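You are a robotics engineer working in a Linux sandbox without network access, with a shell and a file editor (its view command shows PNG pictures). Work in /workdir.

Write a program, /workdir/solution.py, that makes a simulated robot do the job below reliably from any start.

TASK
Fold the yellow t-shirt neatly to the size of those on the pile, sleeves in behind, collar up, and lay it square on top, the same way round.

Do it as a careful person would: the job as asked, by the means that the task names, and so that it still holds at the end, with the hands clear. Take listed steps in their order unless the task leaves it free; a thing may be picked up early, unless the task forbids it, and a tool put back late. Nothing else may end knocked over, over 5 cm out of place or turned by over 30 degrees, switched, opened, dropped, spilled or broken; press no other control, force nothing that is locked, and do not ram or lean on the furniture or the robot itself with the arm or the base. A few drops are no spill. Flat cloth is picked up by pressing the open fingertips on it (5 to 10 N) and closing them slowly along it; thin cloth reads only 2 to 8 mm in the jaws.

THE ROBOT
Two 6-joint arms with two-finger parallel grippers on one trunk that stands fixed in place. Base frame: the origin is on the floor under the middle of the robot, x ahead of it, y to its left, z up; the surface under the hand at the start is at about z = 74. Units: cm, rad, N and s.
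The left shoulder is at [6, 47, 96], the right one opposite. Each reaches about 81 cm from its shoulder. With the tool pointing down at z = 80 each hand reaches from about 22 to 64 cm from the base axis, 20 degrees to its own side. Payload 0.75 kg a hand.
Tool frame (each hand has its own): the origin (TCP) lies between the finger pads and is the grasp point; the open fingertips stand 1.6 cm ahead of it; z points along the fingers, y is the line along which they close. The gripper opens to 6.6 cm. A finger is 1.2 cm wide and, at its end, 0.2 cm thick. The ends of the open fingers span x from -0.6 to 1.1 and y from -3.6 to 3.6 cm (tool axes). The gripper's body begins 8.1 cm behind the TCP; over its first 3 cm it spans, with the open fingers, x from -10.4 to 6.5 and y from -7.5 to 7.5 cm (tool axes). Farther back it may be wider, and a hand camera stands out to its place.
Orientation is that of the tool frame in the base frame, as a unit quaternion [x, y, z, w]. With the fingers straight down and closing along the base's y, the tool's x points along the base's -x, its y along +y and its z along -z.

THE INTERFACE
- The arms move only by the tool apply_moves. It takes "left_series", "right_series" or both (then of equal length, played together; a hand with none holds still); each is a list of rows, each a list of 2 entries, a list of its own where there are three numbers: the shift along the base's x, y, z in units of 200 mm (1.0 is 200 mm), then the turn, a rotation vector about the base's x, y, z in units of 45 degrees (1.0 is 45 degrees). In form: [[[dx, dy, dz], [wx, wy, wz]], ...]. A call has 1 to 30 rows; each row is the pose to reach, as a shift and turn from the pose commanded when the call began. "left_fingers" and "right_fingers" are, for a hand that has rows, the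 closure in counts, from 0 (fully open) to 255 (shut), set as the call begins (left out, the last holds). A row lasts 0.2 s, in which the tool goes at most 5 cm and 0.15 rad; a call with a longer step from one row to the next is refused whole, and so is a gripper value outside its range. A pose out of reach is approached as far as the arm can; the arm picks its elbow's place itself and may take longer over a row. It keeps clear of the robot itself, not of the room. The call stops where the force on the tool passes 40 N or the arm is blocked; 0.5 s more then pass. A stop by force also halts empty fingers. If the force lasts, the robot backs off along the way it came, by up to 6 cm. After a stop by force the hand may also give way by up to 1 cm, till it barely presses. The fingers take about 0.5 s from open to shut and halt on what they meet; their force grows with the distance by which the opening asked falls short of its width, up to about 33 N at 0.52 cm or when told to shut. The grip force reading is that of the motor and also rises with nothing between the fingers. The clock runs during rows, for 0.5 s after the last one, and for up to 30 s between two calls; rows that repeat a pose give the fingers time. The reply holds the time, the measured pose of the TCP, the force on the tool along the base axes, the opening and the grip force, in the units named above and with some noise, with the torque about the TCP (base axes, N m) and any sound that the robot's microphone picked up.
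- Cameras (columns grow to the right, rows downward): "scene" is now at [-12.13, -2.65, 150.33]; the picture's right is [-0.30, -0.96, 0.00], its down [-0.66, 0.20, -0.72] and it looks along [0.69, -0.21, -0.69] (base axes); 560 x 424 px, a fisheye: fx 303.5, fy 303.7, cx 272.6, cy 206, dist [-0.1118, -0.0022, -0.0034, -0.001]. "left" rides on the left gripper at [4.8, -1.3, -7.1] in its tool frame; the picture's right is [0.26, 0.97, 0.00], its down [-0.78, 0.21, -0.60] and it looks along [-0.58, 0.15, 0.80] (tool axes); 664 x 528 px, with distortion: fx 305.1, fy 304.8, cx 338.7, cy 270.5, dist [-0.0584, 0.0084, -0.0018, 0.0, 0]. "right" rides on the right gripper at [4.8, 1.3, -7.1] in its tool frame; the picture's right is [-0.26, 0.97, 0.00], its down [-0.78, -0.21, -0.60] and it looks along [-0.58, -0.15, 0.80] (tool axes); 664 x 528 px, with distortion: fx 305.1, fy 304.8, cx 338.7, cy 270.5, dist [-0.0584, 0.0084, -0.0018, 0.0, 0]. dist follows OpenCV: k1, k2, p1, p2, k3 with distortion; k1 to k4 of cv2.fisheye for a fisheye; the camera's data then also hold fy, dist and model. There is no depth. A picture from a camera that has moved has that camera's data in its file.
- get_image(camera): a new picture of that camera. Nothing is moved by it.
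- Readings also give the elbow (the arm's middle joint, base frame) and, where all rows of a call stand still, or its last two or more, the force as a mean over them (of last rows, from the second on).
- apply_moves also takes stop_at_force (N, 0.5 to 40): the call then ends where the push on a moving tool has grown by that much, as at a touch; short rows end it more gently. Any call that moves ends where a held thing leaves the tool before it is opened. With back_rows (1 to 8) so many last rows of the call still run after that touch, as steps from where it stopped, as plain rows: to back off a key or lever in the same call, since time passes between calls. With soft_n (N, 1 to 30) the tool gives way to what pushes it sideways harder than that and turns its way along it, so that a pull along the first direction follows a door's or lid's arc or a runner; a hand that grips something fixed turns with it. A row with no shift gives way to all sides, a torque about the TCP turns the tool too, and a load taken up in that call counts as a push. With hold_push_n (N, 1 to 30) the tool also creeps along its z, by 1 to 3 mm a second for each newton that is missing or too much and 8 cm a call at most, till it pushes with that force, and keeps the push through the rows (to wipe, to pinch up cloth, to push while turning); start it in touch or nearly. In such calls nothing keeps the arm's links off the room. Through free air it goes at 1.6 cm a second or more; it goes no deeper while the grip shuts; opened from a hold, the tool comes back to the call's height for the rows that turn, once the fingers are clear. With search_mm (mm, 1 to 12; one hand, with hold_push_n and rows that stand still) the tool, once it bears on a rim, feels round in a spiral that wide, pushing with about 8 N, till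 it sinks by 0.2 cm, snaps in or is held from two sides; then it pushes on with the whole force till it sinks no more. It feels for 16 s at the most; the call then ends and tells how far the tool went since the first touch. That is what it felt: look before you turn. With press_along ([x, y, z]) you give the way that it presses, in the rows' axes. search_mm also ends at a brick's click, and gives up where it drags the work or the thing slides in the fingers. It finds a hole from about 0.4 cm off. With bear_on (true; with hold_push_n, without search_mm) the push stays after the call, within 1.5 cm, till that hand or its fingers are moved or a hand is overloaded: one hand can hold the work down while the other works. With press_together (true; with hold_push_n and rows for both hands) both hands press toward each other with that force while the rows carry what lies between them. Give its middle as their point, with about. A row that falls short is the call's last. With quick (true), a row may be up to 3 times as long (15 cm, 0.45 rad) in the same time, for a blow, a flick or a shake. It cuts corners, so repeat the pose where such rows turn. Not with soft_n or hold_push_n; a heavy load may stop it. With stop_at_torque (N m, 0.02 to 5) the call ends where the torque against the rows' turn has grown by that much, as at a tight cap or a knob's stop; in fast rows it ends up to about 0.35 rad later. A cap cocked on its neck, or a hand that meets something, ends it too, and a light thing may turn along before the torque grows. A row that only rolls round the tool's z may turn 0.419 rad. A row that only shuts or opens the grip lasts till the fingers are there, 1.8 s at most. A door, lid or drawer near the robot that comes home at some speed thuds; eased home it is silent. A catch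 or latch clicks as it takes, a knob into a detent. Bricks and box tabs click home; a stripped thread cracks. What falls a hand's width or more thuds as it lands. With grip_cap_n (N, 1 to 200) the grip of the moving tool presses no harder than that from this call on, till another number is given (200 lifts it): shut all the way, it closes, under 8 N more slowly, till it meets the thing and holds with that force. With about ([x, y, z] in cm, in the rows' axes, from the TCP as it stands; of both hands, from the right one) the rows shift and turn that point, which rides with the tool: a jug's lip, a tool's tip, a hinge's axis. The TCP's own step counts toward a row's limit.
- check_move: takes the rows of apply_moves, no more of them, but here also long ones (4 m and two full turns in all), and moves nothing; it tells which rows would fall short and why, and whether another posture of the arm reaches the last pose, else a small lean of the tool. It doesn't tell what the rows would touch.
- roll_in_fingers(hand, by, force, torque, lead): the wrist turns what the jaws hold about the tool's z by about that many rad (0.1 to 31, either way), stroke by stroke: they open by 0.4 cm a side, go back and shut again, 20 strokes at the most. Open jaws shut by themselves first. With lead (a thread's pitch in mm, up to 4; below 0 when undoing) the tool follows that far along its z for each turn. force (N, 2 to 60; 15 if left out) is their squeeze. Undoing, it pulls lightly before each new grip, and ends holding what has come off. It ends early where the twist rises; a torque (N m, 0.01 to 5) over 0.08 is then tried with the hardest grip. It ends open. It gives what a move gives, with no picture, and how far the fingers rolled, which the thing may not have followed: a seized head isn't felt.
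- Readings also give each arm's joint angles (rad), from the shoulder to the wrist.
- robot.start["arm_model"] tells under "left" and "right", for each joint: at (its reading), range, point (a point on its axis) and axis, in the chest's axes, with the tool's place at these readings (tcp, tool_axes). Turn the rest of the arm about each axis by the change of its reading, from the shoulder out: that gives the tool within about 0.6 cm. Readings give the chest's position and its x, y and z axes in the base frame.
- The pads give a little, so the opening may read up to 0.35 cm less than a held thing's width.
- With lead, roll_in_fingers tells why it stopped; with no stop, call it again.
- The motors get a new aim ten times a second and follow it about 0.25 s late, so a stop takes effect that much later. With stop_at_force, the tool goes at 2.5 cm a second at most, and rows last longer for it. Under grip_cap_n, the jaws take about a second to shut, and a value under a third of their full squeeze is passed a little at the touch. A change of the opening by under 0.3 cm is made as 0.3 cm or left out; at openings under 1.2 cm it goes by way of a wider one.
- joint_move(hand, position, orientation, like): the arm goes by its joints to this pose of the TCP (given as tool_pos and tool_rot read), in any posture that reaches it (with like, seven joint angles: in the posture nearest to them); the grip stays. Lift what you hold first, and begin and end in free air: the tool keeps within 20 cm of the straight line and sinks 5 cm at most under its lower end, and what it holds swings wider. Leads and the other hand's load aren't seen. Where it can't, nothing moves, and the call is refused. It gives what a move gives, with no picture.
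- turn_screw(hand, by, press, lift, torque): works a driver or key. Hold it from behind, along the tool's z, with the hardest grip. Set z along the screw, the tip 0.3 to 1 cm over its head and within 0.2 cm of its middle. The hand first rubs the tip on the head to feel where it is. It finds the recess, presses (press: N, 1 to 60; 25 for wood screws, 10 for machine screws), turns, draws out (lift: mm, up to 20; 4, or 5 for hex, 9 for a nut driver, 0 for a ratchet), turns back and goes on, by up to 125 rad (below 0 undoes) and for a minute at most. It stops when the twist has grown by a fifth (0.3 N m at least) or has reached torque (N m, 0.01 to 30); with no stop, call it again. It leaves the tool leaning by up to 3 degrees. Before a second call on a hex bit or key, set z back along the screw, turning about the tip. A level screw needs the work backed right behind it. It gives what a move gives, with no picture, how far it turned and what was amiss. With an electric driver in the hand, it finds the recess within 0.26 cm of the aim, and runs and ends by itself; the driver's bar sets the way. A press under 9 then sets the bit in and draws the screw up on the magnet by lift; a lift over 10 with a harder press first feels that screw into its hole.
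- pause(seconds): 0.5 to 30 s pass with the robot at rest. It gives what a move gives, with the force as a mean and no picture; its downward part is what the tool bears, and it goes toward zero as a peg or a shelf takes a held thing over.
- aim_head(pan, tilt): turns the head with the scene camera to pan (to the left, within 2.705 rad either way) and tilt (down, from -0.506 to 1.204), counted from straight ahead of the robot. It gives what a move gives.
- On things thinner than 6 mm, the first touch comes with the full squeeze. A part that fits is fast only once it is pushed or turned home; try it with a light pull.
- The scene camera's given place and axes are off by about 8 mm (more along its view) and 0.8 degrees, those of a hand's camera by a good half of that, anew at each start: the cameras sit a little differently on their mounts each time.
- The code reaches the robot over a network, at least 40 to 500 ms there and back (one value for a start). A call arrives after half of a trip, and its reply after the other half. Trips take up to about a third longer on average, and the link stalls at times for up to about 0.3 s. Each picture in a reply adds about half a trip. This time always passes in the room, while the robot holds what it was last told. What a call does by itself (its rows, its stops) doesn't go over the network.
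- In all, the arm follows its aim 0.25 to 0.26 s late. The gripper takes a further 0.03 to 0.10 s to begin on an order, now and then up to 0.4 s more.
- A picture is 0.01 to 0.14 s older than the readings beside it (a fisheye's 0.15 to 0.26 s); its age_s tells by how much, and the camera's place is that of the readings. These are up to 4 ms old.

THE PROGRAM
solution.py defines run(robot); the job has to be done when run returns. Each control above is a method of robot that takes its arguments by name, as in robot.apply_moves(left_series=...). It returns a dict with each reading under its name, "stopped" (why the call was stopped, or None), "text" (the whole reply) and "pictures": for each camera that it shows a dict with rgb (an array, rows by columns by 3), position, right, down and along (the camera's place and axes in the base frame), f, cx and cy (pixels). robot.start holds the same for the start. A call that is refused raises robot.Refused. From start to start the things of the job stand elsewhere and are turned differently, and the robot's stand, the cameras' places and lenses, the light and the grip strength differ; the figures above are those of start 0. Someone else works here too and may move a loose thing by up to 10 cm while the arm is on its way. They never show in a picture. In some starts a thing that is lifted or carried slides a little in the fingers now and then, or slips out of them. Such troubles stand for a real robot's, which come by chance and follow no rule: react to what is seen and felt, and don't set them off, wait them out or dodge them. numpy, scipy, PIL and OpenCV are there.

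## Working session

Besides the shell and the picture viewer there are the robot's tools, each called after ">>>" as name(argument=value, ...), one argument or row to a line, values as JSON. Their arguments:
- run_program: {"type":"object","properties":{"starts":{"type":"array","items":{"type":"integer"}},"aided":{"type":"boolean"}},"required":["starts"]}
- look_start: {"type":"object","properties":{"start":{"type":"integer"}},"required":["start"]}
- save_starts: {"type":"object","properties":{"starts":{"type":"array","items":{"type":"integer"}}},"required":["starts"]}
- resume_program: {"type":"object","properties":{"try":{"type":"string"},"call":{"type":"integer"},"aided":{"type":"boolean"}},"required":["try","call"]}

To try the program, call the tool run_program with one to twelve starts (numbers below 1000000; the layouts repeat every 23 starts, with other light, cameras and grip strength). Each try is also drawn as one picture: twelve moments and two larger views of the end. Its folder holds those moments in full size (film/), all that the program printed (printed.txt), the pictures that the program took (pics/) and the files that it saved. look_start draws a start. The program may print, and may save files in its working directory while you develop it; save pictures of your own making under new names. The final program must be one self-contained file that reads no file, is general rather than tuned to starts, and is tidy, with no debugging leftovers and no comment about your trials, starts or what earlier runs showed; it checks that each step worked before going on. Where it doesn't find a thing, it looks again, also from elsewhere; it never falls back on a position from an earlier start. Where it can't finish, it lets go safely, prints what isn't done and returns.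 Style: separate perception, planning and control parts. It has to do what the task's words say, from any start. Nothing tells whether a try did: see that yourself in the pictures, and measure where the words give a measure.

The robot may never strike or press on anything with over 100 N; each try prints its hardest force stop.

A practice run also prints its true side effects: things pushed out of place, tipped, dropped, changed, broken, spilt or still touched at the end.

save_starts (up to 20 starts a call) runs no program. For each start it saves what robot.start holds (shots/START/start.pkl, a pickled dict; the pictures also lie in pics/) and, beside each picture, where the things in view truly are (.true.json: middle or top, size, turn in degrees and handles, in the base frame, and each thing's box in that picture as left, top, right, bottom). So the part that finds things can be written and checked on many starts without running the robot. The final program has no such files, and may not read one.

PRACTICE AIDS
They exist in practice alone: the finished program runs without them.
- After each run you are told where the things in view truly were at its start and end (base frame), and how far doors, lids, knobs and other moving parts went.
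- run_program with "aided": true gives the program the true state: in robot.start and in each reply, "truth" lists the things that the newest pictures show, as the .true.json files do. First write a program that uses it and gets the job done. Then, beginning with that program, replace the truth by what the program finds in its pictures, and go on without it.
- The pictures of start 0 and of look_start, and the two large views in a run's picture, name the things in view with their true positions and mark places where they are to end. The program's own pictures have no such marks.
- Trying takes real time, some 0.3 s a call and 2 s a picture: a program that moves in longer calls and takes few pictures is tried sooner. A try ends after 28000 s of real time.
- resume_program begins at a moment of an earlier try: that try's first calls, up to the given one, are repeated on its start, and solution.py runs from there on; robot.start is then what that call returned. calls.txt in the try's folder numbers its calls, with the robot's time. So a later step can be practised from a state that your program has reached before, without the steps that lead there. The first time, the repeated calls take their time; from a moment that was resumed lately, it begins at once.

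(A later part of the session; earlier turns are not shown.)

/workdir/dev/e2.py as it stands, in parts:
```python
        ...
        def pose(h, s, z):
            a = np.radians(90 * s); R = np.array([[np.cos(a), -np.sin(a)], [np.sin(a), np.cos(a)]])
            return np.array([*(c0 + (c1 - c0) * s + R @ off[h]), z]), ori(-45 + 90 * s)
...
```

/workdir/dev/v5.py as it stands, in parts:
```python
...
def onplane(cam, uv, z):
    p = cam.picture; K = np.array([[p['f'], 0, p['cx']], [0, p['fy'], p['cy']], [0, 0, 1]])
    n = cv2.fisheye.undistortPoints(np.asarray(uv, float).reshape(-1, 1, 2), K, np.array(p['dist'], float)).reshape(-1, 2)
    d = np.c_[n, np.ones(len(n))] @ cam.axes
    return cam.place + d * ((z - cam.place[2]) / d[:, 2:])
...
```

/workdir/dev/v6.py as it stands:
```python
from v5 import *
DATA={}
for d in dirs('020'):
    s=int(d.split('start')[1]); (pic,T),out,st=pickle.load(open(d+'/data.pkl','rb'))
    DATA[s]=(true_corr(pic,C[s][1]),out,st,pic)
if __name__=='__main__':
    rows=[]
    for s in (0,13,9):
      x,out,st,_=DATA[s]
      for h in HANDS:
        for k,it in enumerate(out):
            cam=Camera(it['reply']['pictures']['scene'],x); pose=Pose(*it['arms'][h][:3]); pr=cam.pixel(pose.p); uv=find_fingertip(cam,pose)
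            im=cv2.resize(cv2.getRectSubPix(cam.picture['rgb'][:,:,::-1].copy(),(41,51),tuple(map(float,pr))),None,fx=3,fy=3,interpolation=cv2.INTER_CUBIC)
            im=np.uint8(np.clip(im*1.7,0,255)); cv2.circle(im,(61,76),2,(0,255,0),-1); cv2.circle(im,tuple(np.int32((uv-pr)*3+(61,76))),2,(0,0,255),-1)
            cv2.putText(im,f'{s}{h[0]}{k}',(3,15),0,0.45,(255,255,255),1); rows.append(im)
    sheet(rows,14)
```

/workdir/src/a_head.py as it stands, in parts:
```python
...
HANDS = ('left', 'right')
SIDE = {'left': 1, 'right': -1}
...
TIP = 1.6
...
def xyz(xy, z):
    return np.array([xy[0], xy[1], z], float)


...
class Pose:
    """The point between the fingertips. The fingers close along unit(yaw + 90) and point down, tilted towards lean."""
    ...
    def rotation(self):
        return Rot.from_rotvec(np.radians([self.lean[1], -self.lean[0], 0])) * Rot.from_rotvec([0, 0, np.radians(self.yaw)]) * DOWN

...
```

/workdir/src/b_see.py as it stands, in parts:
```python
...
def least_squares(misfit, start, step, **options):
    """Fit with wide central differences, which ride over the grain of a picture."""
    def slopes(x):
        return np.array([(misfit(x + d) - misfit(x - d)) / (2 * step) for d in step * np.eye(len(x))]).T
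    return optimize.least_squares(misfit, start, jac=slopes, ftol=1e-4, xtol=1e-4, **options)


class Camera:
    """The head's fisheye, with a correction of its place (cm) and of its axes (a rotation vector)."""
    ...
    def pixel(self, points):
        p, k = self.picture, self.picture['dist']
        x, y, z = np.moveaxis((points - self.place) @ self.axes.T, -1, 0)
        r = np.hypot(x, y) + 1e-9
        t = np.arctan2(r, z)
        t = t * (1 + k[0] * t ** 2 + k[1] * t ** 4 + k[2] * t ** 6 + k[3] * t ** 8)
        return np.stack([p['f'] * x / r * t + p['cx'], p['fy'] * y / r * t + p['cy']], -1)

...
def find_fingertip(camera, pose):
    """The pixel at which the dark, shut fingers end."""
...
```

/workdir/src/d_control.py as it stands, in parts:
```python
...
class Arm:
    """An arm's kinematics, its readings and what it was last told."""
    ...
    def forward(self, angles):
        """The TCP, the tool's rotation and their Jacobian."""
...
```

View /workdir/m.png

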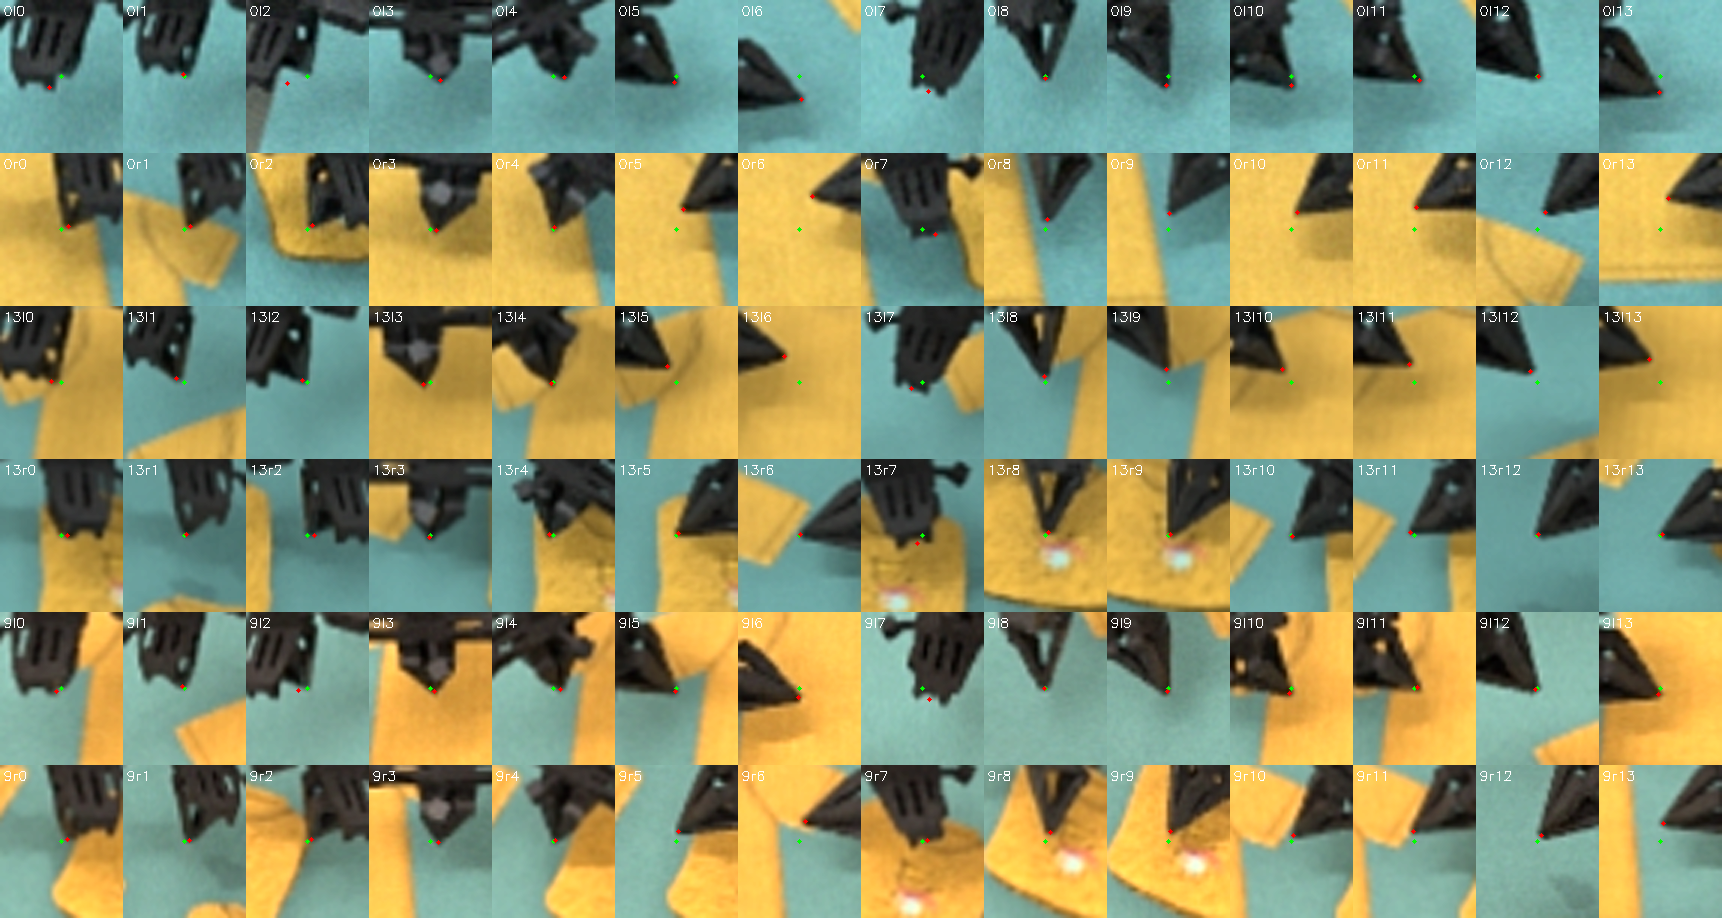

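```bash
cd /workdir/dev && cat > v7.py <<'EOF'
from v6 import *
GOOD=[1,3,4,5,6,8,9,10,11,12,13]
OBS={}
for s,(x,out,st,_) in DATA.items():
    for h in HANDS:
        arm=Arm(h,st); obs=[]
        for k in range(14):
            it=out[k]; pic=it['reply']['pictures']['scene']; pose=Pose(*it['arms'][h][:3]); q=it['arms'][h][3]
            uv=find_fingertip(Camera(pic,x),pose); J=arm.forward(q)[2]; Jt=J[:3]+np.cross(J[3:].T,TIP*pose.along).T
            obs.append((pic,pose,q,Jt,J[3:],uv))
        OBS[s,h]=obs
def feature(pose,b):  # what the detector finds: a little behind the tip, off the middle
    return pose.p+pose.rotation.apply(b)
def resid(s,h,dq,b,ks=GOOD,x=None):
    x=DATA[s][0] if x is None else x
    return np.array([Camera(OBS[s,h][k][0],x).pixel(feature(OBS[s,h][k][1],b)+OBS[s,h][k][3]@np.radians(dq))-OBS[s,h][k][5] for k in ks])
if __name__=='__main__':
    b=np.array([0.0,0,-0.2]); Q={}
    for it in range(2):
        for (s,h) in OBS:
            Q[s,h]=optimize.least_squares(lambda dq: np.r_[resid(s,h,dq,b).ravel()/0.5,dq/[2,2,2,4,4,2]],np.zeros(6),loss='soft_l1').x
        b=optimize.least_squares(lambda b: np.concatenate([resid(s,h,Q[s,h],b).ravel() for s,h in OBS]),b,loss='soft_l1',f_scale=0.5).x
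    print('feature',b)
    for (s,h),dq in Q.items():
        o=OBS[s,h]
        print(s,h[0],'dq',dq.round(1),'rms',resid(s,h,0*dq,b).std().round(2),resid(s,h,dq,b).std().round(2),'vert err',(o[0][3]@np.radians(dq)).round(1),(o[1][3]@np.radians(dq)).round(1),'rot',(o[0][4]@dq).round(1),'lean35',(o[5][3]@np.radians(dq)).round(1))
    A=np.array(list(Q.values())); u,sv,vt=np.linalg.svd(A); print(sv/4); print(vt.round(2)); print(A.mean(0))
    print('mean resid by posture',np.mean([resid(s,h,Q[s,h],b)*[SIDE[h],1] for s,h in OBS],0).T)
    o=OBS[0,'left'][0]; print('null at vertical', np.linalg.svd(o[3])[2][3:].round(2), o[2])
EOF
python v7.py
```

```text
feature [ 0.32 -0.   -0.2 ]
0 l dq [ 1.5  1.  -0.3 -3.  -2.1  0. ] rms 1.73 0.58 vert err [ 0.5 -0.6 -0.6] [ 0.6 -0.6 -0.7] rot [ 1.  -2.7 -3.2] lean35 [-0.2 -0.1 -1.1]
0 r dq [-2.7 -0.5  0.2  5.6  0.8  0. ] rms 4.12 0.49 vert err [-0.  -0.4  0.3] [-0.  -0.6  0.4] rot [ 3.3  3.2 -5.9] lean35 [ 1.4 -0.4  1.1]
2 l dq [-0.8 -0.2 -0.5  1.2  1.9  0. ] rms 1.25 0.38 vert err [-0.1  0.4  0.3] [-0.2  0.4  0.4] rot [0.  1.6 1.5] lean35 [ 0.1 -0.1  0.6]
2 r dq [-0.1  0.2  0.1 -0.8 -0.6 -0. ] rms 0.5 0.35 vert err [ 0.3 -0.2 -0.2] [ 0.3 -0.3 -0.2] rot [-0.3 -0.6  0.3] lean35 [ 0.1 -0.3 -0.3]
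5 l dq [ 0.7  0.4 -0.4 -1.8 -0.6 -0. ] rms 0.82 0.24 vert err [ 0.3 -0.2 -0.2] [ 0.3 -0.2 -0.2] rot [ 0.8 -1.3 -1.8] lean35 [-0.1 -0.1 -0.4]
5 r dq [-0.5  0.1 -0.1  1.   0.2  0. ] rms 0.83 0.42 vert err [ 0.  -0.1 -0.1] [-0.  -0.2 -0.1] rot [ 0.4  0.7 -1.1] lean35 [ 0.3 -0.1  0.1]
9 l dq [ 0.7  0.4 -0.2 -1.1 -0.7 -0. ] rms 0.64 0.35 vert err [ 0.1 -0.3 -0.2] [ 0.1 -0.3 -0.3] rot [ 0.4 -0.9 -1.3] lean35 [-0.1 -0.1 -0.4]
9 r dq [-1.4 -0.1 -0.4  2.9  1.8  0. ] rms 2.23 0.49 vert err [-0.2 -0.3  0.3] [-0.3 -0.4  0.3] rot [ 1.   2.5 -3.1] lean35 [0.5 0.  0.8]
12 l dq [-0.1  0.6 -0.6  0.3 -0.3 -0. ] rms 0.86 0.25 vert err [ 0.3 -0.2 -0.2] [ 0.3 -0.1 -0.3] rot [-0.4 -0.   0.3] lean35 [ 0.4 -0.1 -0.2]
12 r dq [-1.6 -0.1  0.3  2.7  0.1  0. ] rms 2.2 0.48 vert err [ 0.  -0.4 -0. ] [ 0.  -0.5 -0. ] rot [ 1.5  1.6 -3.1] lean35 [ 0.7 -0.5  0.3]
13 l dq [-2.4 -0.8  0.9  5.  -0.1  0. ] rms 2.55 0.36 vert err [-0.2  0.4  0.2] [-0.1  0.5  0.3] rot [-3.2  2.6  5.3] lean35 [1.1 0.6 0.8]
13 r dq [ 0.   0.1 -0.2  0.2  0.2 -0. ] rms 0.3 0.24 vert err [-0.   0.1  0. ] [-0.   0.1  0. ] rot [ 0.   0.2 -0.1] lean35 [0.  0.1 0. ]
20 l dq [-0.1  0.1 -0.3  0.4  0.4 -0. ] rms 0.64 0.26 vert err [ 0.  -0.1  0. ] [-0. -0.  0.] rot [-0.1  0.4  0.3] lean35 [ 0.1 -0.1  0.1]
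20 r dq [-1.3  0.2  0.3  2.2 -1.2 -0. ] rms 1.97 1.05 vert err [ 0.3 -0.1 -0.3] [ 0.4 -0.3 -0.4] rot [ 1.8  0.6 -2.5] lean35 [ 0.9 -0.6 -0.1]
21 l dq [-1.1  0.2  0.2  2.2 -1.  -0. ] rms 1.4 0.29 vert err [ 0.2 -0.  -0.3] [ 0.3  0.1 -0.3] rot [-1.8  0.7  2.3] lean35 [ 0.8  0.4 -0. ]
21 r dq [-1.   0.1 -0.6  1.   1.6  0. ] rms 1.65 0.47 vert err [ 0.1 -0.5  0.2] [-0.  -0.6  0.2] rot [-0.1  1.4 -1.5] lean35 [ 0.3 -0.1  0.4]
[2.85 1.   0.42 0.18 0.05 0.01]
[[-0.43 -0.09  0.05  0.88  0.18  0.  ]
 [-0.05  0.11  0.23  0.16 -0.95 -0.  ]
 [-0.18  0.7  -0.69  0.04 -0.06 -0.01]
 [-0.87  0.02  0.22 -0.45  0.03  0.01]
 [-0.16 -0.7  -0.65 -0.06 -0.24 -0.02]
 [-0.    0.01  0.02 -0.    0.01 -1.  ]]
[-0.63  0.12 -0.1   1.13  0.03 -0.  ]
mean resid by posture [[-0.14  0.05 -0.56  0.05 -0.08  0.12  0.12  0.01 -0.27 -0.3  -0.13]
 [ 0.07 -0.42  0.22 -0.    0.2   0.16  0.06 -0.27  0.38  0.4   0.25]]
null at vertical [[-0.38 -0.    0.01  0.92 -0.01  0.  ]
 [-0.    0.32 -0.55  0.01  0.77  0.  ]
 [ 0.   -0.    0.    0.    0.    1.  ]] [ 0.68  0.46  1.72 -0.01  0.98 -0.9 ]
```

```bash
cd /workdir/dev && cat > v8.py <<'EOF'
from v7 import *
b=np.array([0.3,0,-0.2]); SP=np.array([.9,.4,.8,.008,.008,.008]); SQ=np.array([2,1.2,1.2,4,1.5])
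# linearised problem per start
def lin(s):
    x0=DATA[s][0]; rows={}
    for i,h in enumerate(HANDS):
        for k in GOOD:
            def f(z):
                dq=np.r_[z[6+5*i:11+5*i]*SQ,0]; return resid(s,h,dq,b,[k],z[:6]*SP)[0]
            z0=np.r_[x0/SP,np.zeros(10)]; J=np.array([(f(z0+d)-f(z0-d))/0.2 for d in 0.1*np.eye(16)]).T
            rows[h,k]=(J,J@z0-f(z0))
    pri=[np.eye(16)]
    for i,h in enumerate(HANDS):
        A=np.zeros((3,16)); A[:,6+5*i:11+5*i]=OBS[s,h][0][3][:,:5]*np.radians(SQ)/0.3; pri.append(A)
    return rows,np.vstack(pri)
L={s:lin(s) for s in DATA}
def solve(s,ks,sig=0.6,fix=False):
    rows,pri=L[s]; A=np.vstack([rows[h,k][0] for h in HANDS for k in ks])/sig; y=np.concatenate([rows[h,k][1] for h in HANDS for k in ks])/sig
    w=np.ones(len(y))
    if fix: pri=np.vstack([pri,100*np.eye(16)[:6]]); yp=np.r_[np.zeros(len(pri)-6),100*DATA[s][0]/SP]
    else: yp=np.zeros(len(pri))
    for _ in range(4):
        z=np.linalg.lstsq(np.vstack([A*w[:,None],pri]),np.r_[y*w,yp],rcond=None)[0]; w=(1+(A@z-y)**2/2.25)**-.25
    return z
REF={s:solve(s,GOOD,fix=True) for s in DATA}
P=np.array([[30,10,74.5],[55,10,74.5],[37,-17,74.5],[45,-45,74.5]])
def score(ks):
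    E=[];F=[];R=[]
    for s in DATA:
        z=solve(s,ks); pic=DATA[s][3]
        def camerr(P): return (onplane(Camera(pic,z[:6]*SP),Camera(pic,DATA[s][0]).pixel(P),74.5)-P)[:,:2]
        E.append(camerr(P))
        for i,h in enumerate(HANDS):
            dq=np.radians(np.r_[(z-REF[s])[6+5*i:11+5*i]*SQ,0])
            for k in (0,1,5):
                o=OBS[s,h][k]; F.append(camerr(xyz(o[1].p,74.5)[None])[0]-(o[3]@dq)[:2]); R.append(np.degrees(o[4]@dq))
    return np.sqrt(np.mean(np.square(F),0)),np.sqrt(np.mean(np.square(E),0)).ravel(),np.sqrt(np.mean(np.square(R),0))
for n in (2,3,4):
    res=sorted([(np.linalg.norm(sc[0])+0.3*np.linalg.norm(sc[1])+0.1*np.linalg.norm(sc[2]),ks,sc) for ks in itertools.combinations(GOOD,n) for sc in [score(ks)]],key=lambda r:r[0])
    for r in res[:5]: print(r[1],*r[2])
print('all',*score(GOOD))
EOF
python v8.py
```

```text
(1, 11) [0.14 0.15] [0.18 0.18 0.09 0.19 0.18 0.17 0.25 0.28] [0.39 0.65 0.44]
(4, 6) [0.18 0.13] [0.18 0.25 0.21 0.25 0.2  0.2  0.29 0.32] [0.21 0.19 0.22]
(1, 13) [0.16 0.15] [0.16 0.18 0.08 0.18 0.17 0.17 0.25 0.28] [0.48 0.34 0.47]
(1, 6) [0.17 0.17] [0.15 0.18 0.08 0.17 0.15 0.18 0.23 0.29] [0.45 0.27 0.42]
(6, 9) [0.22 0.1 ] [0.18 0.2  0.22 0.21 0.15 0.23 0.2  0.35] [0.32 0.24 0.34]
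(4, 6, 12) [0.12 0.1 ] [0.13 0.19 0.18 0.2  0.15 0.2  0.22 0.23] [0.18 0.15 0.24]
(1, 4, 6) [0.15 0.09] [0.13 0.21 0.14 0.2  0.12 0.19 0.2  0.27] [0.25 0.18 0.21]
(4, 12, 13) [0.13 0.11] [0.14 0.2  0.18 0.21 0.17 0.21 0.24 0.25] [0.19 0.17 0.33]
(6, 8, 12) [0.15 0.07] [0.12 0.2  0.18 0.2  0.18 0.25 0.27 0.32] [0.14 0.12 0.28]
(1, 4, 13) [0.16 0.09] [0.13 0.22 0.13 0.21 0.14 0.19 0.22 0.27] [0.27 0.19 0.29]
(1, 4, 6, 12) [0.1  0.08] [0.1  0.18 0.14 0.17 0.1  0.18 0.15 0.19] [0.19 0.15 0.2 ]
(1, 4, 12, 13) [0.11 0.08] [0.09 0.18 0.13 0.18 0.11 0.19 0.17 0.2 ] [0.21 0.18 0.29]
(1, 4, 5, 6) [0.12 0.08] [0.11 0.19 0.14 0.19 0.1  0.19 0.19 0.26] [0.19 0.15 0.22]
(1, 6, 8, 12) [0.11 0.07] [0.08 0.21 0.11 0.18 0.15 0.24 0.26 0.3 ] [0.15 0.16 0.25]
(1, 6, 9, 12) [0.1  0.09] [0.1  0.18 0.09 0.18 0.11 0.23 0.18 0.29] [0.28 0.18 0.29]
all [0.13 0.05] [0.14 0.2  0.18 0.16 0.17 0.26 0.31 0.35] [0.11 0.18 0.24]
```

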